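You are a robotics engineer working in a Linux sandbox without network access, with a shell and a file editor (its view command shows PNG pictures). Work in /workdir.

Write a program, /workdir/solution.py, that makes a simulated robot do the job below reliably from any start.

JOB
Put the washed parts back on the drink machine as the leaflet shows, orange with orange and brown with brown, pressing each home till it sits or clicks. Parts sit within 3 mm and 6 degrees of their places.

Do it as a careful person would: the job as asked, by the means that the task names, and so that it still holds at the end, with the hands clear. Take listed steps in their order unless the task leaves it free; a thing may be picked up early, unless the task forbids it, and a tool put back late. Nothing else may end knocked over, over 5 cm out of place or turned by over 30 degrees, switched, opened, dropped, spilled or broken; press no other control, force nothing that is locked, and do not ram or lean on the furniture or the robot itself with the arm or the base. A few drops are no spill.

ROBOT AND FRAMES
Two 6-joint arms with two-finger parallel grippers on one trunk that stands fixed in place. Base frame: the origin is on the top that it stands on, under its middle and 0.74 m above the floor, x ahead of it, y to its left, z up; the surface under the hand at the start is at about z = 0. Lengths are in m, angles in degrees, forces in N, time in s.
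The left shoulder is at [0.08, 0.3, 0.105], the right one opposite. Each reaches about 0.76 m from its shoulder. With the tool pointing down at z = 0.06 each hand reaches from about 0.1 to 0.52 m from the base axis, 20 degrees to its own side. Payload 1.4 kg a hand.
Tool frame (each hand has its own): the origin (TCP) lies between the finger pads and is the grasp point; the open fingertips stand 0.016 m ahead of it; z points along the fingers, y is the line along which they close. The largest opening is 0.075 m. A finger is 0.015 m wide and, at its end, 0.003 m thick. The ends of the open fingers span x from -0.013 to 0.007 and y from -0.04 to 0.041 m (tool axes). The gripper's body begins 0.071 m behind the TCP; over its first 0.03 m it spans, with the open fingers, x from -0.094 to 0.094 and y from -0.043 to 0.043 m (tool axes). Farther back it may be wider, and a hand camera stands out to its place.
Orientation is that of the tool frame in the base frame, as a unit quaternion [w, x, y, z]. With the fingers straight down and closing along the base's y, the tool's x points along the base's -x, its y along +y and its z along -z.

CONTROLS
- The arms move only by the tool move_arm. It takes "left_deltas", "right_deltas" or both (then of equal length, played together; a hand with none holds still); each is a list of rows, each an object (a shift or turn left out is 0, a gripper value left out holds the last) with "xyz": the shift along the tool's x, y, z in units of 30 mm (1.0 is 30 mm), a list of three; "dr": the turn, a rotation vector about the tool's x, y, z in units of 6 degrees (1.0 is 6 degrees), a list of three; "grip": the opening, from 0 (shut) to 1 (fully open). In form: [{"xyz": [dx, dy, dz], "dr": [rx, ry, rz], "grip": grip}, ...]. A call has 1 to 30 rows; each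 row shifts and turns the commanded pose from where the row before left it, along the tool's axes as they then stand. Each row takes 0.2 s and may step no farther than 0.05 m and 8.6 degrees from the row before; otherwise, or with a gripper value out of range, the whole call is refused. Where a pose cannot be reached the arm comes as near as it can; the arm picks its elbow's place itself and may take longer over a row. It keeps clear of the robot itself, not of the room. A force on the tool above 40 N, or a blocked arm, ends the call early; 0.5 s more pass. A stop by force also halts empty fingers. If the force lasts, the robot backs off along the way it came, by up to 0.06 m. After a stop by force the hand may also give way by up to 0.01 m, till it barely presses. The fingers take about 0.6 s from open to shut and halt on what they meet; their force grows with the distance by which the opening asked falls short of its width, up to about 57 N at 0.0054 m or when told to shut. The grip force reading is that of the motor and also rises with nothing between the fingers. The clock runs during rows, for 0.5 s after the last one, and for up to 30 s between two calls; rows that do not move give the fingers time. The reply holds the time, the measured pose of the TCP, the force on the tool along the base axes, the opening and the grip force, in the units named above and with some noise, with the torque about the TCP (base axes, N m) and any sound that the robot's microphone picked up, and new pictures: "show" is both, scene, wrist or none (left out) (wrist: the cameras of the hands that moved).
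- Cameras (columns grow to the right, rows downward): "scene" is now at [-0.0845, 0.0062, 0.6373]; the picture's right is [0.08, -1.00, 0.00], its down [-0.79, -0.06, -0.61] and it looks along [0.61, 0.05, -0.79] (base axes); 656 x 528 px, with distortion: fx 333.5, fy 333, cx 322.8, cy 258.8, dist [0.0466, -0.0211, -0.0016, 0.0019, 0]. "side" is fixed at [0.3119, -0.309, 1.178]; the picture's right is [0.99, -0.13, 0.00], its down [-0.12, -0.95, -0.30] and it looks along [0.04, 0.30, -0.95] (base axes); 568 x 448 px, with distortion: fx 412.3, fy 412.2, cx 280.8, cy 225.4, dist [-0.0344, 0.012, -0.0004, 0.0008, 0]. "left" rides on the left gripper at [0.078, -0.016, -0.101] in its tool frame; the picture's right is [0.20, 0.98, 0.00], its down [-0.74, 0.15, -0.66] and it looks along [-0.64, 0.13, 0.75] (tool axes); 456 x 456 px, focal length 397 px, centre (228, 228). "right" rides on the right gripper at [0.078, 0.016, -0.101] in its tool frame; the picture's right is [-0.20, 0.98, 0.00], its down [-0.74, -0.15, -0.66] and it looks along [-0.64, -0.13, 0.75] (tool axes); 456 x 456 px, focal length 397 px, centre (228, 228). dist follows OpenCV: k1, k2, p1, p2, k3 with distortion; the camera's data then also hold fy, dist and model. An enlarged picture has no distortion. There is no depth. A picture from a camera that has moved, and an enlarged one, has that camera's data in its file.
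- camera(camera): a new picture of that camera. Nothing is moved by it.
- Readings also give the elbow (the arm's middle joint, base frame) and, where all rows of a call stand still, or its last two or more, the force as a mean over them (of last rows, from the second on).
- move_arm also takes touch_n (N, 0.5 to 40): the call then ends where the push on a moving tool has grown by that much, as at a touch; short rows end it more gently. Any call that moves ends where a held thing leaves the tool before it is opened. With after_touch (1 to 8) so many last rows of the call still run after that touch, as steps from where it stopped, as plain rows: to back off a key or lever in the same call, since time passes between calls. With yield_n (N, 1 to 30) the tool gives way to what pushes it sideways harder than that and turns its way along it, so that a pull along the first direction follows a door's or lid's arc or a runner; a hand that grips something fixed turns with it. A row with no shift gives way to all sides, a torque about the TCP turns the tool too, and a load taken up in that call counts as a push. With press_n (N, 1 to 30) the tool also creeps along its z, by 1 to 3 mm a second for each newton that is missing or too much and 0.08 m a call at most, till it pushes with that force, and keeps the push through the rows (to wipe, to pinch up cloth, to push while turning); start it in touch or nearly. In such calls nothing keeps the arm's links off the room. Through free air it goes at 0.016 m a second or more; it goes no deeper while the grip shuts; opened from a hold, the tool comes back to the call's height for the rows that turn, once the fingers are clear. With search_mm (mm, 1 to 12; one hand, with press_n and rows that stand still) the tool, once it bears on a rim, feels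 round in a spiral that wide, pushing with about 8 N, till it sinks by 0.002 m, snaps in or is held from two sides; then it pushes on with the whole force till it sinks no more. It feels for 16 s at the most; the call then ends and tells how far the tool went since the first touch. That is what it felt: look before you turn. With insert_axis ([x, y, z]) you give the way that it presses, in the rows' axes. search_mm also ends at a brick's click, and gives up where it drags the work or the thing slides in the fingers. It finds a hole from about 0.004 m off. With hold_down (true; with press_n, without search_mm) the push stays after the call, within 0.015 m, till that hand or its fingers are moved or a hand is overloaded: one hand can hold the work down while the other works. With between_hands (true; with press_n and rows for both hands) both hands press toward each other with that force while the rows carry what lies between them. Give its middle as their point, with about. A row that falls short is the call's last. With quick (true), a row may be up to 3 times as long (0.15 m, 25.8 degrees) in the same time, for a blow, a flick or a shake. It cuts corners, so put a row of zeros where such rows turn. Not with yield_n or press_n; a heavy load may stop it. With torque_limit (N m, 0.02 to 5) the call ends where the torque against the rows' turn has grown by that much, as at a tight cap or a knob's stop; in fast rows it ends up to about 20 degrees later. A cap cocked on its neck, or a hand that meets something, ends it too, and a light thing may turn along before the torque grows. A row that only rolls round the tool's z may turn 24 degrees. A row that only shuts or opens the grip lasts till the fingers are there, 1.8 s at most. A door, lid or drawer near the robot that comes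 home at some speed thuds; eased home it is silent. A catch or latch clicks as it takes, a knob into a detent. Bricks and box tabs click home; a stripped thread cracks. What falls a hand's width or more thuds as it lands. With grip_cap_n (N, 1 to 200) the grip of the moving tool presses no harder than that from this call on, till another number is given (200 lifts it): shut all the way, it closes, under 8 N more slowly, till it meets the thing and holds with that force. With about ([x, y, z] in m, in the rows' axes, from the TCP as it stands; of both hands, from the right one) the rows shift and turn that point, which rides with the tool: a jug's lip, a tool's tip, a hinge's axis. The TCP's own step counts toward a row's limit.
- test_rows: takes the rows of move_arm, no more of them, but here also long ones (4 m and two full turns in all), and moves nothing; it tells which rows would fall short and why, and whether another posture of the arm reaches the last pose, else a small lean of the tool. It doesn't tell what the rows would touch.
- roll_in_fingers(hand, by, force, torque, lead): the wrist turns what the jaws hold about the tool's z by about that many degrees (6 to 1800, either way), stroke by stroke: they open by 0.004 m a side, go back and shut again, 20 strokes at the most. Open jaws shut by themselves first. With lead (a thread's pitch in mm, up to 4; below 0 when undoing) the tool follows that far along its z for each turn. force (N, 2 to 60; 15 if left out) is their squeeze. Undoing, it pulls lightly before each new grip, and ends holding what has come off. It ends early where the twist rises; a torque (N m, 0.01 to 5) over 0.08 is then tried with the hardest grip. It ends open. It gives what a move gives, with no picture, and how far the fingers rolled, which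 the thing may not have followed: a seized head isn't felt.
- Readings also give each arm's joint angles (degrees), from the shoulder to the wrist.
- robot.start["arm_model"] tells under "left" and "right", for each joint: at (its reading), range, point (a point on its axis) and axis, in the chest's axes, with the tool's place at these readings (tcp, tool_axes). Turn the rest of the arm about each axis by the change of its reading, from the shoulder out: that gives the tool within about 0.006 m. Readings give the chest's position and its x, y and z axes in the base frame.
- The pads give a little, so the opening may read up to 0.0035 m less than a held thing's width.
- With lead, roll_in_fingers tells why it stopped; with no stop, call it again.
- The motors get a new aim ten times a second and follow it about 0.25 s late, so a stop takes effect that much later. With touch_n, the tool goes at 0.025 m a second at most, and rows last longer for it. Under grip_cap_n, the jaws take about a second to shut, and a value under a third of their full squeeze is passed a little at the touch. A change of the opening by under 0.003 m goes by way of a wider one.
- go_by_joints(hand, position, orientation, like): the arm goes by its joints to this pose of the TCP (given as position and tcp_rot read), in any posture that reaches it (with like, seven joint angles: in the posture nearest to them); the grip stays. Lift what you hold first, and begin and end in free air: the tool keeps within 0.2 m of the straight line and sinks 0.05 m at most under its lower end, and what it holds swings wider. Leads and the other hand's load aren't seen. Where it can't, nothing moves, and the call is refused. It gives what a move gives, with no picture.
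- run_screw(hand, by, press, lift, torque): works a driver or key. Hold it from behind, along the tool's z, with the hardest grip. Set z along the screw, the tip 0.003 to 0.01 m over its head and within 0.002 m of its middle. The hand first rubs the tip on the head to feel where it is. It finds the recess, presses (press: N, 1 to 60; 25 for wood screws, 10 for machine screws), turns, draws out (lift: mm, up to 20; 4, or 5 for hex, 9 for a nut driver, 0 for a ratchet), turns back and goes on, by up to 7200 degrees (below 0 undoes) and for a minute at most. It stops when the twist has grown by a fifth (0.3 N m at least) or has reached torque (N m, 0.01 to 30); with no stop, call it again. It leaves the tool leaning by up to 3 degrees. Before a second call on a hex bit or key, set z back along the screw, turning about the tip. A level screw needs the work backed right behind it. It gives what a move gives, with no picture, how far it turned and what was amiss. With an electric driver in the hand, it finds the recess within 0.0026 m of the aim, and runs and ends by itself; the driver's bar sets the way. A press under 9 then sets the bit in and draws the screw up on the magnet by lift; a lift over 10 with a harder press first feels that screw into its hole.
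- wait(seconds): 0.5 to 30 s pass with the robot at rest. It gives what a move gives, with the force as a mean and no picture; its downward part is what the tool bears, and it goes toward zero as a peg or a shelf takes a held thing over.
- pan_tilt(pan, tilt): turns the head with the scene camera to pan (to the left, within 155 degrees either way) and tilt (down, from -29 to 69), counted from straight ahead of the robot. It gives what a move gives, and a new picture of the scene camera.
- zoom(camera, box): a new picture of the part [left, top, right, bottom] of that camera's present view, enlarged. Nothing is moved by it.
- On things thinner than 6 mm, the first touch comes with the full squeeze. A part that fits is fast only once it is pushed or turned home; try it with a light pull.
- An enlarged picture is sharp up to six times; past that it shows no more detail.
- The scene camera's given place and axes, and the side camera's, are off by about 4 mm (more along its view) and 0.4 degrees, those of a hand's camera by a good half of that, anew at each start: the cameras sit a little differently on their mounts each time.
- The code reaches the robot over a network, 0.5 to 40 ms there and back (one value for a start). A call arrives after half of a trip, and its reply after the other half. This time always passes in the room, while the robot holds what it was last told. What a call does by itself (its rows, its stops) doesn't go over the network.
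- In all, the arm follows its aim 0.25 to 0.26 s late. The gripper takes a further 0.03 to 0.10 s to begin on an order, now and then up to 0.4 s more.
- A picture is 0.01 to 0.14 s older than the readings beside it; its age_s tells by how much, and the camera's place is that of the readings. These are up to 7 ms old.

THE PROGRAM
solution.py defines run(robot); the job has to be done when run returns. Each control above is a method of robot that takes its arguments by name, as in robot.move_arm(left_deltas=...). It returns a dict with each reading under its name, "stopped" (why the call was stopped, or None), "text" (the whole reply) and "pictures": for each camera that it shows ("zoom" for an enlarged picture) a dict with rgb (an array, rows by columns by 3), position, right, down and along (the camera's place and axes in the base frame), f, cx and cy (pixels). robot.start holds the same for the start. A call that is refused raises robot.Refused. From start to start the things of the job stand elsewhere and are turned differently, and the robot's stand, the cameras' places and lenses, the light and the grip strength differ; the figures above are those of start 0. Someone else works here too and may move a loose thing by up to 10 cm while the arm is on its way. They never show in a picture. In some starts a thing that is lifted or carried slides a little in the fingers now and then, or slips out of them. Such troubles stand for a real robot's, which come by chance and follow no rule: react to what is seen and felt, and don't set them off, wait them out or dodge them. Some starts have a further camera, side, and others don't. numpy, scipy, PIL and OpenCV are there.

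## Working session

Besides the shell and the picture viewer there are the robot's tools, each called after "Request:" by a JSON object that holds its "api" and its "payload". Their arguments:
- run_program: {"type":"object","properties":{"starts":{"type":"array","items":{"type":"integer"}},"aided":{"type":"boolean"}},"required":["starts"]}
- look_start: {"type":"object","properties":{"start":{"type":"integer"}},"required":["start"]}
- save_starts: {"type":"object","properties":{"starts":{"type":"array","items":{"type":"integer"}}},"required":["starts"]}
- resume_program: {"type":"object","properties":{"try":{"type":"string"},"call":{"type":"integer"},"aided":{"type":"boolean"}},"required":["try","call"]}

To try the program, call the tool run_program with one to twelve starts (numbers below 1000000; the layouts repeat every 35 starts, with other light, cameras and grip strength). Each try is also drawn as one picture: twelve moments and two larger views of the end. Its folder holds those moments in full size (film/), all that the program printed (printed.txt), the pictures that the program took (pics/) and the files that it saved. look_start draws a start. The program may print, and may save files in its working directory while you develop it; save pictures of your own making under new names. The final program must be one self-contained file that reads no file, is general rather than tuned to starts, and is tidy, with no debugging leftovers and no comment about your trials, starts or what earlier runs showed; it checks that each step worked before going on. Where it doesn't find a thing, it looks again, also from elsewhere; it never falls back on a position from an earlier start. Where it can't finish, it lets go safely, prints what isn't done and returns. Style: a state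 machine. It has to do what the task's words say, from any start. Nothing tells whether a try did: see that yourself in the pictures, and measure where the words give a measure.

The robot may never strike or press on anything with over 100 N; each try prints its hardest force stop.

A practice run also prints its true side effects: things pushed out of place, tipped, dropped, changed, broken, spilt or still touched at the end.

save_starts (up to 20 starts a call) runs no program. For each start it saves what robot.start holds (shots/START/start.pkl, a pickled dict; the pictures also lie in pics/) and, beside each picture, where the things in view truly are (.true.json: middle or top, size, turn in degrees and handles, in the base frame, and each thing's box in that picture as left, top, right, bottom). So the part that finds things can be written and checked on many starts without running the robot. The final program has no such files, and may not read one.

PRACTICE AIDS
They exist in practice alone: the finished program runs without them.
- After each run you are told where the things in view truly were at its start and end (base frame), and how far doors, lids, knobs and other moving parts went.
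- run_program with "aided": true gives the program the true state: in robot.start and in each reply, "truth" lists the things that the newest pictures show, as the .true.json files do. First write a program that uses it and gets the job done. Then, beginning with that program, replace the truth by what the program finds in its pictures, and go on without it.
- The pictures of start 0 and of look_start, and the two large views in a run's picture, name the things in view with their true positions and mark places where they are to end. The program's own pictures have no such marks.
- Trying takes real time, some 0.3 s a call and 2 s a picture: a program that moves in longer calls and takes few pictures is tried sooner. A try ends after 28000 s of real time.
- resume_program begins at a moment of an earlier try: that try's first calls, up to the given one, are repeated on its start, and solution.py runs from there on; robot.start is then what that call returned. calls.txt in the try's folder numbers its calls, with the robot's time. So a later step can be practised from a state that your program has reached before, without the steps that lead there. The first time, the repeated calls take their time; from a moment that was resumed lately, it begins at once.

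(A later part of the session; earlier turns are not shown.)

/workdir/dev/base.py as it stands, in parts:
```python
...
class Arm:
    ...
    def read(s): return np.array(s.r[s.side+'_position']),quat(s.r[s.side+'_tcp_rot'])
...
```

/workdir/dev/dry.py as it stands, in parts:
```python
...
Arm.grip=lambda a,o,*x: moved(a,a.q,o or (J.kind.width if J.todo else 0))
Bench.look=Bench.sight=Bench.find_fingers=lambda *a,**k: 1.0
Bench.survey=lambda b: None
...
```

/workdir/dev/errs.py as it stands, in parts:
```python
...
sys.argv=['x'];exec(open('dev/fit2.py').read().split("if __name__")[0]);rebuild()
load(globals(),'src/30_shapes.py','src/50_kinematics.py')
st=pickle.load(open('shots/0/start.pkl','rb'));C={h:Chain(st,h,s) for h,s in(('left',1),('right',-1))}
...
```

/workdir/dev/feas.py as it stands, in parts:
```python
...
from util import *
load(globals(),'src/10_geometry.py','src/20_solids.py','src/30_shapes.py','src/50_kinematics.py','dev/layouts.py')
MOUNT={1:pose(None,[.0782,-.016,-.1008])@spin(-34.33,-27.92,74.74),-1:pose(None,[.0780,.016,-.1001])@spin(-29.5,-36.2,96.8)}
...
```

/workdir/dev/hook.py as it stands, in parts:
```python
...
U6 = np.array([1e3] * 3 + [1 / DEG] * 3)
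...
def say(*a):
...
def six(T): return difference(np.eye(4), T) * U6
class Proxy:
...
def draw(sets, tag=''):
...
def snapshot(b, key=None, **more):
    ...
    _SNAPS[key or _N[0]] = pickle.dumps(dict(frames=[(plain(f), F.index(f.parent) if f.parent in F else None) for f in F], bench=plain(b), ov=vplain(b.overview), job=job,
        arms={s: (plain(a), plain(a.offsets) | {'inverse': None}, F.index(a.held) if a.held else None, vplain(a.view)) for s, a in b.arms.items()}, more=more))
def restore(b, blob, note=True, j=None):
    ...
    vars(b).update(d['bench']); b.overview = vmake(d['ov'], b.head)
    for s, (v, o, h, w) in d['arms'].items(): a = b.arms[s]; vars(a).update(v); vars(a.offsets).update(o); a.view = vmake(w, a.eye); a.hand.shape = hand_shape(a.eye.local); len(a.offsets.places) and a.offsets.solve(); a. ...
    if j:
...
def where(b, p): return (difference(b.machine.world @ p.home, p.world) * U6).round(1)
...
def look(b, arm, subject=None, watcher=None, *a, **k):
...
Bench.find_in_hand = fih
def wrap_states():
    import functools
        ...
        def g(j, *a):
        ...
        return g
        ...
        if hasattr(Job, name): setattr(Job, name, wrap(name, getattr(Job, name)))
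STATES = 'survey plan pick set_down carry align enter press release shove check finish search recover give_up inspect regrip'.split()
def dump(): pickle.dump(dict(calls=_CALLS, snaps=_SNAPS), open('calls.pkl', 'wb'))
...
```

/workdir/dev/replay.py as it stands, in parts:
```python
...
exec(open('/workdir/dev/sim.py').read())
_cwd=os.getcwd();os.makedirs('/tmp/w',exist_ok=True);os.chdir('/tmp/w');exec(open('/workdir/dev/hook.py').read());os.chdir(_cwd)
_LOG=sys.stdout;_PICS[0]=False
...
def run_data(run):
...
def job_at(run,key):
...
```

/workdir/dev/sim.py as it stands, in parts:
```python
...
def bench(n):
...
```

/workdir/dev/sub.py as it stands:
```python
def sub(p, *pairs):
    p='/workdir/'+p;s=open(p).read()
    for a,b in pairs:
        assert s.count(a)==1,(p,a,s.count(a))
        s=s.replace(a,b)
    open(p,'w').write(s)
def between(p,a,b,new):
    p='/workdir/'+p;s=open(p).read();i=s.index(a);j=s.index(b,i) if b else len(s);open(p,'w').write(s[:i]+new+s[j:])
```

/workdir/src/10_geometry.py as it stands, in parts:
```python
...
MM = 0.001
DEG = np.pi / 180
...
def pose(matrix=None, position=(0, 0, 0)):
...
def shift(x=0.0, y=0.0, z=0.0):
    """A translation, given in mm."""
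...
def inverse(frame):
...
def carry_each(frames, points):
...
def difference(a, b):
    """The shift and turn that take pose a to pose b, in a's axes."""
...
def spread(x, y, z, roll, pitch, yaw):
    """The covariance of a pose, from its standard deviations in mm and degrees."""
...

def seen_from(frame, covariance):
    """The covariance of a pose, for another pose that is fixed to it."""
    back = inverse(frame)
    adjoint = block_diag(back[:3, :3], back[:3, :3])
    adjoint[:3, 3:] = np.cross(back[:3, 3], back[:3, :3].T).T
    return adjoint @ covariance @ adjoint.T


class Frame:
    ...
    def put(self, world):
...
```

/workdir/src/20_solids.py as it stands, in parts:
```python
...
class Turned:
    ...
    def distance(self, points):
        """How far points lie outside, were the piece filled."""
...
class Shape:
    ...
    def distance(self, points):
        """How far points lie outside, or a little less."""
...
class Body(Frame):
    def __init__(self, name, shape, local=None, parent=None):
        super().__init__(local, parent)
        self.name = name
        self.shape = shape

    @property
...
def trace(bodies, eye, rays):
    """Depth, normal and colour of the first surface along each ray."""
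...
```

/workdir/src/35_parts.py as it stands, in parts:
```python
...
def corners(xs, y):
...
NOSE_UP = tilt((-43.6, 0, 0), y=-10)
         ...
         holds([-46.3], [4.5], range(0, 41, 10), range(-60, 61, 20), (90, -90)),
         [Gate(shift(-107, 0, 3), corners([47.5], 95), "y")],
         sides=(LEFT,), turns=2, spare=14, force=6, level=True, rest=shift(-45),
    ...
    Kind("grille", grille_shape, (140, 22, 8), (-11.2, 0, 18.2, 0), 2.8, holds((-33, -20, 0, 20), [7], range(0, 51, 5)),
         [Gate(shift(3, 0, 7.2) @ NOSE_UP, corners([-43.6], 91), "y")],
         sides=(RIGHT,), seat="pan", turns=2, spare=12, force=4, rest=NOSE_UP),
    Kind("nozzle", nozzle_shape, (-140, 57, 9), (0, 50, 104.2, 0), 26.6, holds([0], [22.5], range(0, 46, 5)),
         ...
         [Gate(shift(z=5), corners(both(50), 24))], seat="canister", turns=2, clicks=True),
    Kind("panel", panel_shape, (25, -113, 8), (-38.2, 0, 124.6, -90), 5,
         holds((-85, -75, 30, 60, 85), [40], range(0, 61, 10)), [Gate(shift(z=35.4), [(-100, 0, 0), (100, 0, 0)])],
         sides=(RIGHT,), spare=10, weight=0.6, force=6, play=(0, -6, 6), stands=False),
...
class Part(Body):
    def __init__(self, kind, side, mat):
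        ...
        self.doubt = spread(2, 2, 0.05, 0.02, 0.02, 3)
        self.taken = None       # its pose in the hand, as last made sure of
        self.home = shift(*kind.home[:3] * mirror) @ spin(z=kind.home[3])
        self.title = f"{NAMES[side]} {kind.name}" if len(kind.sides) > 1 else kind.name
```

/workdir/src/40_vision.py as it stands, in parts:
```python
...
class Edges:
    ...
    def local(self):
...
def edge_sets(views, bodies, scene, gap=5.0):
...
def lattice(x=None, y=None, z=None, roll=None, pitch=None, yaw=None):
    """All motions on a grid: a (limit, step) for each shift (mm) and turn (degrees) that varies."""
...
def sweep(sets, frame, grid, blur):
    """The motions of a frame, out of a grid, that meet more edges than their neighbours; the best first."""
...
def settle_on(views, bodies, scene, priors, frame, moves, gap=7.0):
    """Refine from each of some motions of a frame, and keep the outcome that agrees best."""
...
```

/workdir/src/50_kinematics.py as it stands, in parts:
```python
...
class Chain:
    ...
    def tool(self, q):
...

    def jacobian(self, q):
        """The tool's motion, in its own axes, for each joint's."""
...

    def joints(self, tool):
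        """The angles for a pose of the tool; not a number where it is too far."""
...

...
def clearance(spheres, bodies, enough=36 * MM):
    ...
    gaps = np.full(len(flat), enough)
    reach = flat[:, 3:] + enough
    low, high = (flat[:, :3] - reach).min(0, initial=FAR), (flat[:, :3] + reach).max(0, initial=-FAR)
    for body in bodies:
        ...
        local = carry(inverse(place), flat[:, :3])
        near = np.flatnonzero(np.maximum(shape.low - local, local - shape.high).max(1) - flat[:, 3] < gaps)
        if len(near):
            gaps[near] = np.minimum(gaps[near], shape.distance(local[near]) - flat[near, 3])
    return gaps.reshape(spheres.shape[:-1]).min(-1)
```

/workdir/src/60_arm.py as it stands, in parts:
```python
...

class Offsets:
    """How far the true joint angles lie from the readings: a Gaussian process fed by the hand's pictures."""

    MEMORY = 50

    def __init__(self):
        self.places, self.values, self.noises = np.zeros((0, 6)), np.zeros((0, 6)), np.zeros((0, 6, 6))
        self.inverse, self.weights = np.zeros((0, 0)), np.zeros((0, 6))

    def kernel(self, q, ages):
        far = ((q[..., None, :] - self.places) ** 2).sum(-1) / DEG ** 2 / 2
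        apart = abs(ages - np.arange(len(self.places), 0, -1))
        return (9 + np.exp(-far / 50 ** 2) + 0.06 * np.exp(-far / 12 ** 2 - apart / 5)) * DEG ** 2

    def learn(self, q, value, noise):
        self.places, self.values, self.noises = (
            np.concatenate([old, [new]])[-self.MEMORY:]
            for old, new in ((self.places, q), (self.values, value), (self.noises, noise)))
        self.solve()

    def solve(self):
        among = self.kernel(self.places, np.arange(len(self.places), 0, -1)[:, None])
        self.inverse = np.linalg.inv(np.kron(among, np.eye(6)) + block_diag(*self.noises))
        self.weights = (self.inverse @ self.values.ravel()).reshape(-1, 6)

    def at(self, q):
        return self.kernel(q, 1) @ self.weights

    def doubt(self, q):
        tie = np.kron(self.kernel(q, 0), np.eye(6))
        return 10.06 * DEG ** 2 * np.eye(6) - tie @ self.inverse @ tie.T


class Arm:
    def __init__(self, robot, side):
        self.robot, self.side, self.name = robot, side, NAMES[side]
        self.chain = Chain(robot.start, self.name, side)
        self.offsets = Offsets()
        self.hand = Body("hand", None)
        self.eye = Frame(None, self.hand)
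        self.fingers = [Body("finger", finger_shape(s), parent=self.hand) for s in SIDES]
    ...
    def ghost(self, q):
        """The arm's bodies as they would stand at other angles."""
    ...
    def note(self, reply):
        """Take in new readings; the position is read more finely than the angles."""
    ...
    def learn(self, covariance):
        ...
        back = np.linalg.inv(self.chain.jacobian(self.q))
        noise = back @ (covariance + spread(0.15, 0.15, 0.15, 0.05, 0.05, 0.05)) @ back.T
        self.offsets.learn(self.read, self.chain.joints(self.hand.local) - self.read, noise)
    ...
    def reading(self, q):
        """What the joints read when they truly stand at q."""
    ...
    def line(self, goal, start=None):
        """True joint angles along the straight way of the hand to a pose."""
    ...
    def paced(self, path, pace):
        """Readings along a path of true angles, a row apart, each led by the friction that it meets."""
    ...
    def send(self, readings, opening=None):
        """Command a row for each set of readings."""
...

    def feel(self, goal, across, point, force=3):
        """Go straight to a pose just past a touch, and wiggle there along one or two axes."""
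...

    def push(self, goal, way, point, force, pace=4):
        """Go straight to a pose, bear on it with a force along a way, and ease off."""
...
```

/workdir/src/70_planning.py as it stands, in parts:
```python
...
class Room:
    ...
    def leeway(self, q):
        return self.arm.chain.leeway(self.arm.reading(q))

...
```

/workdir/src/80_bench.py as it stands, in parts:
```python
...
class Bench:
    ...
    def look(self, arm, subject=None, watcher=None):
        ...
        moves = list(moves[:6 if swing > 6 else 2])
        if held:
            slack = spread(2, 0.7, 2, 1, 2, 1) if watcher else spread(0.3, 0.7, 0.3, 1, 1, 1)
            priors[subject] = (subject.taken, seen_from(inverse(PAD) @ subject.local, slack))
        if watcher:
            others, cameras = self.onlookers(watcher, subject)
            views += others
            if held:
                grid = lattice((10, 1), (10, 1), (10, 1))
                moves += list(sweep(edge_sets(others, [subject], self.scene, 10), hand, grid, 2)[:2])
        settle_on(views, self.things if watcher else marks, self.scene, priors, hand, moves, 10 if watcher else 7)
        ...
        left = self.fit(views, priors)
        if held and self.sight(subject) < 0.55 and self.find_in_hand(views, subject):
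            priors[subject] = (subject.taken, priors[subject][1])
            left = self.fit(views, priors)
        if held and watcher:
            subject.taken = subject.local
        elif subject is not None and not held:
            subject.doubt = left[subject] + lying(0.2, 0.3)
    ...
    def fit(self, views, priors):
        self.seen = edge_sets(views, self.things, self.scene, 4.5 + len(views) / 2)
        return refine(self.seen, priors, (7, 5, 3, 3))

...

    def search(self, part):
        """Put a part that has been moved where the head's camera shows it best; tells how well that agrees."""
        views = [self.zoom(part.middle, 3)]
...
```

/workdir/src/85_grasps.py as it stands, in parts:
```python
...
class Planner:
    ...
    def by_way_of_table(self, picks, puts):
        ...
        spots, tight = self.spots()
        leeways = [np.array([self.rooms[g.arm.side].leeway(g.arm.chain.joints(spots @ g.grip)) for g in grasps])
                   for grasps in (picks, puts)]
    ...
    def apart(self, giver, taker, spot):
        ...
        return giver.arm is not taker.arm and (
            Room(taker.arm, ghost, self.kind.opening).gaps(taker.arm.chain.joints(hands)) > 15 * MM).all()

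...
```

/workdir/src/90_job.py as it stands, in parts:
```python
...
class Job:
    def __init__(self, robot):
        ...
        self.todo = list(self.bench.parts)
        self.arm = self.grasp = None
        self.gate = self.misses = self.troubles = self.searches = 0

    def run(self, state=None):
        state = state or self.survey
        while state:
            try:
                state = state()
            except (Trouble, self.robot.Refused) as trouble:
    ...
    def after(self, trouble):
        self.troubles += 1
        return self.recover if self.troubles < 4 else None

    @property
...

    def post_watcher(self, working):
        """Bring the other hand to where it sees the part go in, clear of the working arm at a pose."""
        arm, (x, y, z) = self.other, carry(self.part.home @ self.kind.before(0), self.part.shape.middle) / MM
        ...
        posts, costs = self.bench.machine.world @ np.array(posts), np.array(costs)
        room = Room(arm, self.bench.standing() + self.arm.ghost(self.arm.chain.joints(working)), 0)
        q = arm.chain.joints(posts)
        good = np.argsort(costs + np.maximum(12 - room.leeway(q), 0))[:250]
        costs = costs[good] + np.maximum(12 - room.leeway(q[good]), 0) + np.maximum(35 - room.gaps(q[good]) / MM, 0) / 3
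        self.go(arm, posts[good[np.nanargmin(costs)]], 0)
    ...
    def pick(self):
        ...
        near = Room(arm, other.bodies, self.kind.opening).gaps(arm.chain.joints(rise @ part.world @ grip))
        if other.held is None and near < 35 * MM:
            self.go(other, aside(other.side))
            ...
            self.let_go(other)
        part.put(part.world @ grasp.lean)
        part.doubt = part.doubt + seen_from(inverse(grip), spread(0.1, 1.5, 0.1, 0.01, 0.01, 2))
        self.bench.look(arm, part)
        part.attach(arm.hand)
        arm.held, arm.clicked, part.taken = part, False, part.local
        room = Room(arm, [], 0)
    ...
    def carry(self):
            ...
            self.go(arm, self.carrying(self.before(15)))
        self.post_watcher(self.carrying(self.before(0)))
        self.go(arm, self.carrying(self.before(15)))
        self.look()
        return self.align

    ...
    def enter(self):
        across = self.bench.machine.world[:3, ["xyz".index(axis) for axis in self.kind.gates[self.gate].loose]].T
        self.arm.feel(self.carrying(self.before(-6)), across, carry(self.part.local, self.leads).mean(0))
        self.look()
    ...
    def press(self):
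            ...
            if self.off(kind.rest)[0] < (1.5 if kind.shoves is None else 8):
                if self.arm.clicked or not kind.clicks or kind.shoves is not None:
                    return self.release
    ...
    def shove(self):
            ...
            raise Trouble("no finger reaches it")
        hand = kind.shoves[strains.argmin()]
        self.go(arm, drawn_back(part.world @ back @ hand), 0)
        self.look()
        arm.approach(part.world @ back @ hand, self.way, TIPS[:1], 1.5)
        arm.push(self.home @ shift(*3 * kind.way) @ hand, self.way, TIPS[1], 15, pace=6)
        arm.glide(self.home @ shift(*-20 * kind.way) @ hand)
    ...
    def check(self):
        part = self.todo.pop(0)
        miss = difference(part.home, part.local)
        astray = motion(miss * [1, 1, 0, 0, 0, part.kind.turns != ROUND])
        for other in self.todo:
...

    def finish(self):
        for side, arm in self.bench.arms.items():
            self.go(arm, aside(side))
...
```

```bash
cd /workdir && cat > /tmp/e.py <<'E'
exec(open('dev/sub.py').read())
sub('src/10_geometry.py',('''def seen_from(frame, covariance):
    """The covariance of a pose, for another pose that is fixed to it."""
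    back = inverse(frame)
    adjoint = block_diag(back[:3, :3], back[:3, :3])
    adjoint[:3, 3:] = np.cross(back[:3, 3], back[:3, :3].T).T
    return adjoint @ covariance @ adjoint.T
''','''def adjoint(frames):
    """Takes a small motion in a frame's own axes to the same motion in its parent's."""
    result = np.zeros((*frames.shape[:-2], 6, 6))
    result[..., :3, :3] = result[..., 3:, 3:] = frames[..., :3, :3]
    result[..., :3, 3:] = np.cross(frames[..., :3, 3:], frames[..., :3, :3], axis=-2)
    return result


def seen_from(frame, covariance):
    """The covariance of a pose, for another pose that is fixed to it."""
    back = adjoint(inverse(frame))
    return back @ covariance @ back.T
'''))
between('src/50_kinematics.py','    def jacobian(self, q):','    def joints(self','''    def screws(self, frames):
        """The motion of all that lies past each joint as it turns, in the base's axes."""
        return np.stack([sign * adjoint(frame)[..., 3 + axis] for frame, axis, sign
                         in zip(frames, (2, 1, 1, 1, 0, 2), (-self.side, 1, 1, 1, -self.side, -self.side))], -1)

    def jacobian(self, q):
        """The tool's motion, in its own axes, for each joint's."""
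        frames = self.links(q)
        return adjoint(inverse(frames[-1])) @ self.screws(frames)

''')
between('src/60_arm.py','class Offsets:','class Arm:','''class Offsets:
    """How far the true joint angles lie from the readings: a Gaussian process fed by the hand's pictures."""

    MEMORY = 80
    FLAWS = np.sqrt([np.diag(spread(*[mm] * 3, *[degrees] * 3))
                     for mm, degrees in [(5.5, 0.55), *[(1, 0.3)] * 5, (2, 0.2)]])

    def __init__(self, chain):
        self.chain = chain
        self.places, self.values, self.noises = np.zeros((0, 6)), np.zeros((0, 6)), np.zeros((0, 6, 6))
        self.solve()

    def causes(self, q):
        """The offsets that come of a typical flaw in each link, each joint's zero and each joint's play."""
        frames = self.chain.links(q)
        screws = self.chain.screws(frames)
        links = [np.broadcast_to(self.chain.base, frames[0].shape), *frames[:5], frames[6]]
        flaws = np.concatenate([adjoint(link) * size for link, size in zip(links, self.FLAWS)], -1)
        weight = carry_each(frames[5], np.array([[0, 0, 0.07]]))[..., 0, :, None]
        sinking = -(screws[..., :3, :] + np.cross(screws[..., 3:, :], weight, axis=-2))[..., 2:, :]
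        zeros = np.broadcast_to(np.eye(6) * DEG, screws.shape)
        return np.concatenate([np.linalg.solve(screws, flaws), 1.2 * zeros, np.tanh(sinking / 0.008) * zeros], -1)

    def kernel(self, q, ages):
        """What is left beyond those causes is alike for postures that are near in place and time."""
        far = ((q[..., None, :] - self.places) ** 2).sum(-1) / DEG ** 2 / 2
        apart = abs(ages - np.arange(len(self.places), 0, -1))
        return (0.05 * np.exp(-far / 50 ** 2) + 0.015 * np.exp(-far / 12 ** 2 - apart / 5)) * DEG ** 2

    def learn(self, q, value, noise):
        self.places, self.values, self.noises = (
            np.concatenate([old, [new]])[-self.MEMORY:]
            for old, new in ((self.places, q), (self.values, value), (self.noises, noise)))
        self.solve()

    def solve(self):
        causes = self.causes(self.places)
        self.known = causes.reshape(-1, causes.shape[-1])
        among = self.kernel(self.places, np.arange(len(self.places), 0, -1)[:, None])
        among = self.known @ self.known.T + np.kron(among, np.eye(6)) + block_diag(np.zeros((0, 0)), *self.noises)
        self.inverse = np.linalg.inv(among)
        self.weights = self.inverse @ self.values.ravel()

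    def at(self, q):
        offsets = self.causes(q) @ (self.weights @ self.known) + self.kernel(q, 1) @ self.weights.reshape(-1, 6)
        return np.clip(offsets, -12 * DEG, 12 * DEG)

    def doubt(self, q):
        causes = self.causes(q)
        tie = causes @ self.known.T + np.kron(self.kernel(q, 0), np.eye(6))
        return causes @ causes.T + 0.065 * DEG ** 2 * np.eye(6) - tie @ self.inverse @ tie.T


''')
sub('src/60_arm.py',('Offsets()','Offsets(self.chain)'),('(covariance + spread(0.15','(3 * covariance + spread(0.15'))
sub('src/70_planning.py',('return self.arm.chain.leeway(self.arm.reading(q))','return self.arm.chain.leeway(q - self.arm.offsets.at(q))'))
sub('src/85_grasps.py',('self.rooms[g.arm.side].leeway(g.arm.chain.joints(spots @ g.grip))','g.arm.chain.leeway(g.arm.chain.joints(spots @ g.grip))'))
sub('dev/hook.py',("{'inverse': None}","{'inverse': None, 'known': None}"),("len(a.offsets.places) and a.offsets.solve()","a.offsets.solve()"))
E
python3 /tmp/e.py; cat > /tmp/t.py <<'E'
exec(open('/workdir/dev/replay.py').read())
j=job_at('022_start0',66);b=j.bench;d,D=run_data('022_start0');r=D['calls'][-1][2]
print(r['text'][:60],[l for l in r['text'].split('\n') if 'reach' in l])
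L,R=b.arms[1],b.arms[-1];L.note(r);R.note(r)
print('gap true',Room(L,R.bodies,2).gaps(L.q),Room(R,L.bodies,0).gaps(R.q),'read',Room(L,R.ghost(R.read),2).gaps(L.read),Room(R,L.ghost(L.read),0).gaps(R.read))
print(six(L.hand.world),six(R.hand.world),np.degrees(L.q),np.degrees(R.q))
q=L.q;T=L.chain.tool(q);print(abs(L.chain.jacobian(q)-np.array([difference(T,o) for o in L.chain.tool(q+1e-6*np.eye(6))]).T/1e-6).max())
t=time.time();L.offsets.at(q+np.random.randn(5000,6)*.1);print(time.time()-t)
for n in (20,23,25,30,37,41):
    j=job_at('022_start0',('pre',n));b=j.bench;m=j.more;a=b.arms[m['side']];print(np.sqrt(np.diag(a.doubt()))*U6);b.look(a,b.parts[m['subject']],b.arms[-a.side] if m['helped'] else None)
E
OMP_NUM_THREADS=1 python3 /tmp/t.py 2>&1 | grep -v '^        ' | cut -c1-220
```

```text
time: 124.5
left_position: [0.166, -0.0442, 0.0425]
left_tcp ['left hand out of reach, approached as far as the arm can: row 12 (row 12: the arm would meet the other arm; short by 0.003 m and 0.0 degrees)']
gap true 0.021435153005220593 0.03130749214085089 read 0.015922238663286854 0.012929091843760745
[170.93 -17.2   32.18 117.6  118.24 -19.06] [ 188.36 -167.52  153.31 -112.15  102.03   37.01] [ 69.89  11.15 113.24  39.01  83.47 -18.84] [ 27.35 -30.38 122.14  73.25  56.6  -63.54]
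1.954717163965558e-07
0.08832859992980957
[4.91 3.59 3.85 0.66 0.8  0.56]
[20 1s]   look l 0.58 hand [ 4.7  2.1 -3.7 -0.5  0.5  0.1] subj 0.56 [ 0.8 -1.   0.  -0.  -0.  -0.8] 0.6s 
[1.4  1.21 1.31 0.27 0.17 0.25]
[23 2s]   look l 0.57 hand [ 1.4  0.5 -1.4 -0.3  0.2  0. ] subj 0.35 [ 0.3  0.1 -0.  -0.   0.1  0.4] 0.4s 
[0.86 0.65 0.79 0.17 0.12 0.18]
[25 2s]   in hand 0.48 True [-0.2 -0.5 -4.8 -3.2 -0.5  0.3]
[25 3s]   look l 0.52 hand [-1.1 -0.7 -0.2  0.1  0.   0.2] subj 0.70 [-0.8 -0.4 -5.  -3.3 -0.3  0.4] 0.8s 
[4.36 3.57 2.52 0.59 0.66 0.47]
[30 5s]   in hand 0.53 False [0. 0. 0. 0. 0. 0.]
[30 5s]   look l+ 0.62 hand [ 4.1  0.   0.7 -0.6  0.8  0.6] subj 0.49 [-0.3  0.9  1.1  0.5  0.2 -0.3] AT [-122.3   24.3    0.8    1.4    0.6   -0.7] 2.2s 
[1.   0.61 0.67 0.21 0.2  0.17]
[37 7s]   in hand 0.46 False [0. 0. 0. 0. 0. 0.]
[37 7s]   look l+ 0.58 hand [ 2.3  0.1  0.2 -0.2  0.2  0.1] subj 0.41 [-0.2 -0.5 -0.7 -0.2 -0.1  0.6] AT [-110.8    2.2    1.9   -0.2    0.1    0.4] 2.2s 
[0.79 0.54 0.56 0.17 0.17 0.14]
[41 10s]   in hand 0.50 False [0. 0. 0. 0. 0. 0.]
[41 10s]   look l+ 0.56 hand [-0.3  0.3 -0.3 -0.  -0.2  0.1] subj 0.47 [-0.2 -0.3  0.6  0.5  0.1  0.2] AT [-111.    -0.8    3.2    0.1    0.4    0.1] 2.2s 
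```

```bash
cd /workdir && cp -r src old/src_ctx5 && cat > /tmp/e.py <<'E'
exec(open('dev/sub.py').read())
sub('src/20_solids.py',('''    def __init__(self, name, shape, local=None, parent=None):
        super().__init__(local, parent)
        self.name = name
        self.shape = shape
''','''    def __init__(self, name, shape, local=None, parent=None):
        super().__init__(local, parent)
        self.name, self.shape = name, shape
        self.berth = 22 * MM if name in ("arm", "hand", "finger") else 0.0
'''))
sub('src/50_kinematics.py',('''    reach = flat[:, 3:] + enough
''','''    reach = flat[:, 3:] + enough + max((body.berth for body in bodies), default=0)
'''),('''        near = np.flatnonzero(np.maximum(shape.low - local, local - shape.high).max(1) - flat[:, 3] < gaps)
''','''        radii = flat[:, 3] + body.berth
        near = np.flatnonzero(np.maximum(shape.low - local, local - shape.high).max(1) - radii < gaps)
'''),('shape.distance(local[near]) - flat[near, 3])','shape.distance(local[near]) - radii[near])'))
sub('src/85_grasps.py',('> 15 * MM).all()','> 8 * MM).all()'))
between('src/60_arm.py','    def feel(self','    def push(self','''    def feel(self, goal, way, across, point, force=3):
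        """Go straight to a pose just past a touch and, if that holds the hand back, wiggle along some axes."""
        path = self.line(goal)
        rows, q = self.paced(path, 4), self.reading(path[-1])
        self.send(np.array([*rows, rows[-1]]) + self.trim)
        if len(across) and (carry(goal, point) - carry(self.hand.world, point)) @ way > 2.5 * MM:
            swings = [min(i / 8, (23 - i) / 8, 1) * np.array([np.sin(i * np.pi / 4), np.cos(i * np.pi / 4)])
                      for i in range(1, 24)]
            rows = [rows[-1] + self.yielding(q, force * swing[:len(across)] @ across, point) for swing in swings]
            self.send(np.array([*rows, q]) + self.trim)

''')
sub('src/35_parts.py',('corners([47.5], 95), "y")','corners([47.5], 95), "")'),('force=4, rest=NOSE_UP','force=3, rest=shift(-4) @ NOSE_UP'),
    ('shift(3, 0, 7.2) @ NOSE_UP','shift(2.5, 0, 7.2) @ NOSE_UP'),('(-38.2, 0, 124.6, -90)','(-38.2, 0, 125.4, -90)'),('shift(z=35.4)','shift(z=34.6)'))
sub('src/80_bench.py',('''        if held and self.sight(subject) < 0.55 and''','''        if held and self.sight(subject) < min(0.55, subject.clear - 0.06) and'''),
 ('''        if held and watcher:
            subject.taken = subject.local
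''','''        if held:
            subject.clear = self.sight(subject)
        if held and watcher:
            subject.taken = subject.local
'''),('''                grid = lattice((10, 1), (10, 1), (10, 1))
''','''                reach = np.clip(2 * np.sqrt(np.trace(doubt[:3, :3])) / MM, 8, 22)
                grid = lattice(*[(reach, reach / 9)] * 3)
'''),('''        self.seen = edge_sets(views, self.things, self.scene, 4.5 + len(views) / 2)
''','''        self.views, self.seen = views, edge_sets(views, self.things, self.scene, 4.5 + len(views) / 2)
'''),('''    def search(self, part):
''','''    def inspect(self, part):
        """Whether the last pictures show a part better elsewhere near its place; it is then put there."""
        before, score = part.local, self.sight(part)
        tip = min(300 * MM / np.linalg.norm(part.shape.high - part.shape.low), 5)
        grid = shift(z=4) @ lattice((4, 2), (4, 2), (6, 2), (3 * tip, tip), (3 * tip, tip))
        moves = sweep(edge_sets(self.views, [part], self.scene, 12), part, grid, 2.5)
        priors = {part: (part.local, spread(6, 6, 6, 8, 8, 4))}
        settle_on(self.views, [part], self.scene, priors, part, moves[:3])
        self.seen = edge_sets(self.views, self.things, self.scene, 6)
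        astray = self.sight(part) > score + 0.05
        part.local = part.local if astray else before
        return astray

    def search(self, part):
'''))
sub('src/35_parts.py',('''        self.taken = None       # its pose in the hand, as last made sure of
''','''        self.taken = None       # its pose in the hand, as last made sure of
        self.clear = 1.0        # how well it was then seen
'''))
J='src/90_job.py'
sub(J,('''    def post_watcher(self, working):
        """Bring the other hand to where it sees the part go in, clear of the working arm at a pose."""''','''    def post_watcher(self, *workings):
        """Bring the other hand to where it sees the part go in, clear of the working arm at some poses."""'''),
 ('''        room = Room(arm, self.bench.standing() + self.arm.ghost(self.arm.chain.joints(working)), 0)
''','''        ghosts = [body for working in workings for body in self.arm.ghost(self.arm.chain.joints(working))]
        room = Room(arm, self.bench.standing() + ghosts, 0)
'''),('np.maximum(35 - room.gaps(q[good]) / MM, 0) / 3','np.maximum(28 - room.gaps(q[good]) / MM, 0) / 2'),
 ('self.post_watcher(self.carrying(self.before(0)))','self.post_watcher(self.carrying(self.before(10)), self.carrying(kind.rest))'),
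 ('near < 35 * MM','near < 25 * MM'),
 ('arm.held, arm.clicked, part.taken = part, False, part.local','arm.held, arm.clicked, part.taken, part.clear = part, False, part.local, 1.0'),
 ('self.arm.feel(self.carrying(self.before(-6)), across,','self.arm.feel(self.carrying(self.before(-6)), self.way, across,'),
 ('''            self.look()
            if self.off(kind.rest)[0] <''','''            if self.arm.clicked and kind.shoves is None:
                return self.release
            self.look()
            if self.off(kind.rest)[0] <'''),
 ('''                if self.arm.clicked or not kind.clicks or kind.shoves is not None:''','''                if not kind.clicks or kind.shoves is not None:'''),
 ('''        hand = kind.shoves[strains.argmin()]
''','''        hand = kind.shoves[strains.argmin()]
        ends = arm.chain.joints(np.array([part.world @ back @ hand, self.home @ hand]))
        if Room(arm, self.other.bodies, 0).gaps(ends).min() < 12 * MM:
            self.post_watcher(*arm.chain.tool(ends))
'''),
 ('''        part = self.todo.pop(0)
''','''        part = self.todo.pop(0)
        self.bench.inspect(part)
'''),('''        self.troubles = self.searches = 0
        return self.plan
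''','''        self.troubles = self.searches = 0
        for other in self.bench.parts:
            if other.name == part.kind.seat and other.kind.shoves is not None:
                self.todo.insert(0, other)
                return self.shove
        return self.plan
'''),
 ('''        return self.recover if self.troubles < 4 else None
''','''        return self.recover if self.troubles < 4 else self.put_back if self.troubles < 6 else None
'''),
 ('''        part.put(part.world @ grasp.lean)
''','''        self.origin = part.world
        part.put(part.world @ grasp.lean)
'''),('self.arm = self.grasp = None','self.arm = self.grasp = self.origin = None'),
 ('''    def finish(self):
''','''    def put_back(self):
        """Lay what is still held where it came from."""
        for arm in self.bench.arms.values():
            if arm.held is not None:
                goal = self.origin @ inverse(arm.held.local)
                self.go(arm, shift(z=25) @ goal)
                self.bench.look(arm, arm.held)
                arm.glide(goal, 4)
                self.let_go(arm)
        return self.finish

    def finish(self):
'''))
sub('dev/hook.py',("def wrap_states():",'''_ins = Bench.inspect
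def ins(b, part): t = _time.time(); k = b.sight(part); r = _ins(b, part); say('  inspect %.2f %.2f' % (k, b.sight(part)), r, 'AT', where(b, part), '%.1fs' % (_time.time() - t)); r and _PICS[0] and draw(b.seen, 'i'); return r
Bench.inspect = ins
_pb = Job.put_back
def put_back(j):
    r = _pb(j)
    if 'SKIP' not in globals() or not j.todo: return r
    gone = [j.todo.pop(0)]
    for p in list(j.todo):
        if any(p.kind.seat == g.name and (p.side == g.side or len(g.kind.sides) == 1) for g in gone): gone.append(p); j.todo.remove(p)
    say('SKIPPED', [p.title for p in gone]); j.troubles = j.searches = 0; return j.plan
Job.put_back = put_back
_feel = Arm.feel
def feel(a, goal, way, across, point, *k): _feel(a, goal, way, across, point, *k); say('  felt: short by %.1f' % ((carry(goal, point) - carry(a.hand.world, point)) @ way / MM))
Arm.feel = feel
def wrap_states():'''),("give_up inspect regrip","put_back regrip"))
E
python3 /tmp/e.py; cat > /tmp/t.py <<'E'
exec(open('/workdir/dev/replay.py').read())
for run,n in (('022_start5',144),('022_start5',64),('022_start5',198)):
    j=job_at(run,('pre',n));b=j.bench;m=j.more;a=b.arms[m['side']];p=b.parts[m['subject']];b.look(a,p,b.arms[-a.side] if m['helped'] else None);b.inspect(p)
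d,D=run_data('021')
for k in D['snaps']:
  if isinstance(k,tuple) and k[0]=='look' and pickle.loads(D['snaps'][k])['more']['tag']=='release':
    j=job_at('021',('pre',k[1]));b=j.bench;m=j.more;a=b.arms[m['side']];p=b.parts[m['subject']];b.look(a,p,b.arms[-a.side] if m['helped'] else None);b.inspect(p)
E
OMP_NUM_THREADS=1 python3 /tmp/t.py 2>&1 | grep -v '^        ' | cut -c1-220
```

```text
[144 2s]   look r+ 0.58 hand [-0.6 -0.9 -0.7  0.  -0.1 -0. ] subj 0.40 [ 1.2  0.3 -0.  -0.   0.1  0.5] AT [ 1.2  0.3 -0.  -0.   0.1  0.5] 1.6s 
[144 3s]   inspect 0.40 0.57 True AT [ 2.3 -1.2  3.9  0.1 -4.9 -0.3] 1.0s
[64 4s]   look l+ 0.74 hand [-0.9 -0.1  0.6 -0.1 -0.1  0.1] subj 0.75 [-0.3  0.1  0.4  0.1 -0.2 -0. ] AT [-0.3  0.1  0.4  0.1 -0.2 -0. ] 1.0s 
[64 5s]   inspect 0.75 0.73 False AT [-0.3  0.1  0.4  0.1 -0.2 -0. ] 0.9s
[198 6s]   look l+ 0.75 hand [-0.4  0.1 -0.2 -0.1 -0.   0. ] subj 0.83 [-0.6  0.8  1.   1.6 -0.  -0.1] AT [-0.6  0.8  1.   1.6 -0.  -0.1] 1.1s 
[198 7s]   inspect 0.83 0.83 False AT [-0.6  0.8  1.   1.6 -0.  -0.1] 0.6s
[178 8s]   look l+ 0.72 hand [ 0.4  0.2 -2.1  0.2  0.   0.1] subj 0.76 [-0.3 -0.3  0.7  0.3 -0.8  0.4] AT [-0.3 -0.3  0.7  0.3 -0.8  0.4] 0.9s 
[178 8s]   inspect 0.76 0.76 False AT [-0.3 -0.3  0.7  0.3 -0.8  0.4] 0.5s
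[253 10s]   look l+ 0.74 hand [ 0.4  0.1  0.2 -0.1  0.1  0.1] subj 0.68 [0.1 0.5 0.6 0.5 0.4 0.3] AT [0.1 0.5 0.6 0.5 0.4 0.3] 1.3s 
[253 10s]   inspect 0.68 0.69 False AT [0.1 0.5 0.6 0.5 0.4 0.3] 0.5s
```

```bash
cd /workdir && sed -i 's/^Bench.look=Bench.sight/Bench.inspect=Bench.look=Bench.sight/' dev/dry.py && (python3 dev/dry.py 1 2 & python3 dev/dry.py 3 4; wait); python3 build.py SKIP=1; (for i in $(seq 1 400); do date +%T; ps aux --sort=-%cpu | head -6 | tail -5 | cut -c1-150; sleep 30; done > /tmp/ps.log 2>&1 &)
```

```text
1 45s travel 391s ['LEE0', 'pan:carry:5s', 'stage:grille', 'grille:set_down:4s', 'panel:carry:2s']
3 47s travel 409s ['pan:carry:3s', 'stage:grille', 'grille:set_down:3s', 'grille:carry:2s', 'stage:right chute', 'panel:carry:2s']
4 44s travel 390s ['pan:carry:3s', 'stage:grille', 'grille:set_down:3s']
2 51s travel 408s ['pan:carry:2s', 'stage:grille', 'grille:set_down:3s', 'grille:carry:3s', 'stage:right chute', 'panel:carry:2s']
2022 lines
```

Request:
{"api": "run_program", "payload": {"starts": [1,2,3,4]}}

```text
start 1: the program ran to its end; ended at 561 s after 339 calls; force stops 0; side effects: dm grille is still touched; picture: runs/023_start1/film.png
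truly, at the start (base frame, m): mixing funnel middle [0.314, 0.301, 0.028], turned -89.0 degrees; steam trap middle [0.32, 0.218, 0.016], turned -89.0 degrees; auger middle [0.455, 0.239, 0.023], turned -89.0 degrees; mixing funnel middle [0.313, -0.222, 0.028], turned -92.0 degrees; steam trap middle [0.321, -0.139, 0.016], turned -92.0 degrees; auger middle [0.455, -0.163, 0.023], turned -92.0 degrees; drip pan middle [0.594, 0.306, 0.017], turned -89.0 degrees; drip grille middle [0.592, -0.262, 0.019], turned -92.0 degrees; front panel middle [0.481, -0.124, 0.036], turned -2.0 degrees; outlet nozzle middle [0.313, 0.368, 0.025], turned -89.0 degrees; orange canister middle [0.454, 0.312, 0.048], turned -89.0 degrees; powder chute middle [0.314, 0.441, 0.03], turned -89.0 degrees; canister lid middle [0.458, 0.41, 0.019], turned -89.0 degrees; outlet nozzle middle [0.311, -0.288, 0.025], turned -92.0 degrees; cocoa canister middle [0.453, -0.236, 0.048], turned -92.0 degrees; powder chute middle [0.311, -0.362, 0.03], turned -92.0 degrees
truly, at the end (base frame, m): mixing funnel middle [0.314, 0.301, 0.028], turned -89.0 degrees; steam trap middle [0.32, 0.218, 0.016], turned -89.0 degrees; auger middle [0.454, 0.239, 0.023], turned -89.0 degrees; mixing funnel middle [0.313, -0.222, 0.028], turned -92.0 degrees; steam trap middle [0.321, -0.139, 0.016], turned -92.0 degrees; auger middle [0.455, -0.163, 0.023], turned -92.0 degrees; drip pan middle [0.274, 0.041, 0.017], turned -90.0 degrees; drip grille middle [0.264, 0.048, 0.092], turned -91.0 degrees; front panel middle [0.481, -0.124, 0.036], turned -2.0 degrees; outlet nozzle middle [0.313, 0.368, 0.025], turned -89.0 degrees; orange canister middle [0.454, 0.312, 0.048], turned -89.0 degrees; powder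 chute middle [0.314, 0.441, 0.03], turned -89.0 degrees; canister lid middle [0.458, 0.41, 0.019], turned -89.0 degrees; outlet nozzle middle [0.311, -0.288, 0.025], turned -92.0 degrees; cocoa canister middle [0.453, -0.236, 0.048], turned -92.0 degrees; canister lid middle [0.455, -0.333, 0.019], turned -92.0 degrees

start 2: the program ran to its end; ended at 1879 s after 1197 calls; force stops 1, the hardest at 40 N; side effects: none; picture: runs/023_start2/film.png
truly, at the start (base frame, m): mixing funnel middle [0.26, 0.291, 0.028], turned -88.0 degrees; steam trap middle [0.267, 0.208, 0.016], turned -88.0 degrees; auger middle [0.402, 0.232, 0.023], turned -88.0 degrees; mixing funnel middle [0.249, -0.23, 0.028], turned -93.0 degrees; steam trap middle [0.258, -0.147, 0.016], turned -93.0 degrees; auger middle [0.392, -0.173, 0.023], turned -93.0 degrees; drip pan middle [0.54, 0.301, 0.017], turned -88.0 degrees; drip grille middle [0.528, -0.274, 0.019], turned -93.0 degrees; front panel middle [0.419, -0.134, 0.036], turned -3.0 degrees; outlet nozzle middle [0.258, 0.358, 0.025], turned -88.0 degrees; orange canister middle [0.399, 0.305, 0.048], turned -88.0 degrees; powder chute middle [0.257, 0.431, 0.03], turned -88.0 degrees; canister lid middle [0.401, 0.402, 0.019], turned -88.0 degrees; outlet nozzle middle [0.246, -0.297, 0.025], turned -93.0 degrees; cocoa canister middle [0.389, -0.246, 0.048], turned -93.0 degrees; powder chute middle [0.245, -0.37, 0.03], turned -93.0 degrees
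truly, at the end (base frame, m): mixing funnel middle [0.289, 0.09, 0.148], turned -18.0 degrees; steam trap middle [0.29, 0.09, 0.168], turned -34.0 degrees; auger middle [0.334, 0.088, 0.197], turned -88.0 degrees; mixing funnel middle [0.289, -0.01, 0.148], turned -163.0 degrees; steam trap middle [0.288, -0.01, 0.168], turned -165.0 degrees; auger middle [0.361, -0.011, 0.196], turned -90.0 degrees; drip pan middle [0.278, 0.04, 0.017], turned -90.0 degrees; drip grille middle [0.101, 0.113, 0.011], turned -1.0 degrees; front panel middle [0.251, 0.04, 0.153], turned -90.0 degrees; outlet nozzle middle [0.289, 0.09, 0.121], turned 162.0 degrees; orange canister middle [0.391, 0.094, 0.218], turned -87.0 degrees; powder chute middle [0.258, 0.432, 0.03], turned -88.0 degrees; canister lid middle [0.401, 0.403, 0.019], turned -88.0 degrees; outlet nozzle middle [0.289, -0.01, 0.121], turned -160.0 degrees; cocoa canister middle [0.375, -0.01, 0.212], turned -90.0 degrees; powder chute middle [0.305, -0.01, 0.202], turned -90.0 degrees

start 3: the program ran to its end; ended at 1160 s after 743 calls; force stops 3, the hardest at 46 N; side effects: none; picture: runs/023_start3/film.png
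truly, at the start (base frame, m): mixing funnel middle [0.26, 0.288, 0.028], turned -90.0 degrees; steam trap middle [0.265, 0.205, 0.016], turned -90.0 degrees; auger middle [0.4, 0.225, 0.023], turned -90.0 degrees; mixing funnel middle [0.26, -0.227, 0.028], turned -96.0 degrees; steam trap middle [0.274, -0.145, 0.016], turned -96.0 degrees; auger middle [0.406, -0.179, 0.023], turned -96.0 degrees; drip pan middle [0.54, 0.29, 0.017], turned -90.0 degrees; drip grille middle [0.535, -0.289, 0.019], turned -96.0 degrees; front panel middle [0.435, -0.142, 0.036], turned -6.0 degrees; outlet nozzle middle [0.26, 0.355, 0.025], turned -90.0 degrees; orange canister middle [0.4, 0.298, 0.048], turned -90.0 degrees; powder chute middle [0.262, 0.428, 0.03], turned -90.0 degrees; canister lid middle [0.405, 0.395, 0.019], turned -90.0 degrees; outlet nozzle middle [0.253, -0.294, 0.025], turned -96.0 degrees; cocoa canister middle [0.398, -0.252, 0.048], turned -96.0 degrees; powder chute middle [0.247, -0.367, 0.03], turned -96.0 degrees
truly, at the end (base frame, m): mixing funnel middle [0.289, 0.09, 0.148], turned -16.0 degrees; steam trap middle [0.289, 0.09, 0.168], turned -30.0 degrees; auger middle [0.391, 0.209, 0.028], turned -97.0 degrees; mixing funnel middle [0.289, -0.01, 0.148], turned -164.0 degrees; steam trap middle [0.289, -0.009, 0.168], turned -164.0 degrees; auger middle [0.364, -0.009, 0.196], turned -90.0 degrees; drip pan middle [0.589, 0.271, 0.017], turned -117.0 degrees; drip grille middle [0.535, -0.289, 0.019], turned -96.0 degrees; front panel middle [0.217, 0.046, 0.015], turned -92.0 degrees; outlet nozzle middle [0.289, 0.09, 0.121], turned 164.0 degrees; orange canister middle [0.155, 0.205, 0.04], turned -148.0 degrees; powder chute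 middle [0.439, 0.333, 0.03], turned 105.0 degrees; canister lid middle [0.512, 0.357, 0.019], turned -75.0 degrees; outlet nozzle middle [0.289, -0.01, 0.121], turned -149.0 degrees; cocoa canister middle [0.374, -0.01, 0.213], turned -90.0 degrees; powder chute middle [0.304, -0.009, 0.201], turned -91.0 degrees

start 4: the program ran to its end; ended at 1088 s after 672 calls; force stops 0; side effects: none; picture: runs/023_start4/film.png
truly, at the start (base frame, m): mixing funnel middle [0.26, 0.288, 0.028], turned -90.0 degrees; steam trap middle [0.265, 0.205, 0.016], turned -90.0 degrees; auger middle [0.4, 0.225, 0.023], turned -90.0 degrees; mixing funnel middle [0.294, -0.243, 0.028], turned -88.0 degrees; steam trap middle [0.296, -0.16, 0.016], turned -88.0 degrees; auger middle [0.432, -0.176, 0.023], turned -88.0 degrees; drip pan middle [0.54, 0.29, 0.017], turned -90.0 degrees; drip grille middle [0.575, -0.266, 0.019], turned -88.0 degrees; front panel middle [0.455, -0.135, 0.036], turned 2.0 degrees; outlet nozzle middle [0.26, 0.355, 0.025], turned -90.0 degrees; orange canister middle [0.4, 0.298, 0.048], turned -90.0 degrees; powder chute middle [0.262, 0.428, 0.03], turned -90.0 degrees; canister lid middle [0.405, 0.395, 0.019], turned -90.0 degrees; outlet nozzle middle [0.296, -0.31, 0.025], turned -88.0 degrees; cocoa canister middle [0.434, -0.249, 0.048], turned -88.0 degrees; powder chute middle [0.301, -0.383, 0.03], turned -88.0 degrees
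truly, at the end (base frame, m): mixing funnel middle [0.289, 0.09, 0.148], turned -30.0 degrees; steam trap middle [0.288, 0.09, 0.168], turned -30.0 degrees; auger middle [0.402, 0.225, 0.023], turned 90.0 degrees; mixing funnel middle [0.289, -0.01, 0.148], turned -150.0 degrees; steam trap middle [0.289, -0.01, 0.168], turned -155.0 degrees; auger middle [0.365, -0.01, 0.196], turned -90.0 degrees; drip pan middle [0.158, 0.06, 0.009], turned -91.0 degrees; drip grille middle [0.575, -0.266, 0.019], turned -88.0 degrees; front panel middle [0.251, 0.04, 0.153], turned -90.0 degrees; outlet nozzle middle [0.289, 0.09, 0.121], turned 165.0 degrees; orange canister middle [0.375, 0.09, 0.212], turned -90.0 degrees; powder chute middle [0.305, 0.09, 0.202], turned -90.0 degrees; canister lid middle [0.39, 0.09, 0.259], turned -90.0 degrees; cocoa canister middle [0.375, -0.01, 0.212], turned -90.0 degrees; powder chute middle [0.305, -0.01, 0.202], turned -91.0 degrees; canister lid middle [0.39, -0.01, 0.258], turned -90.0 degrees
```

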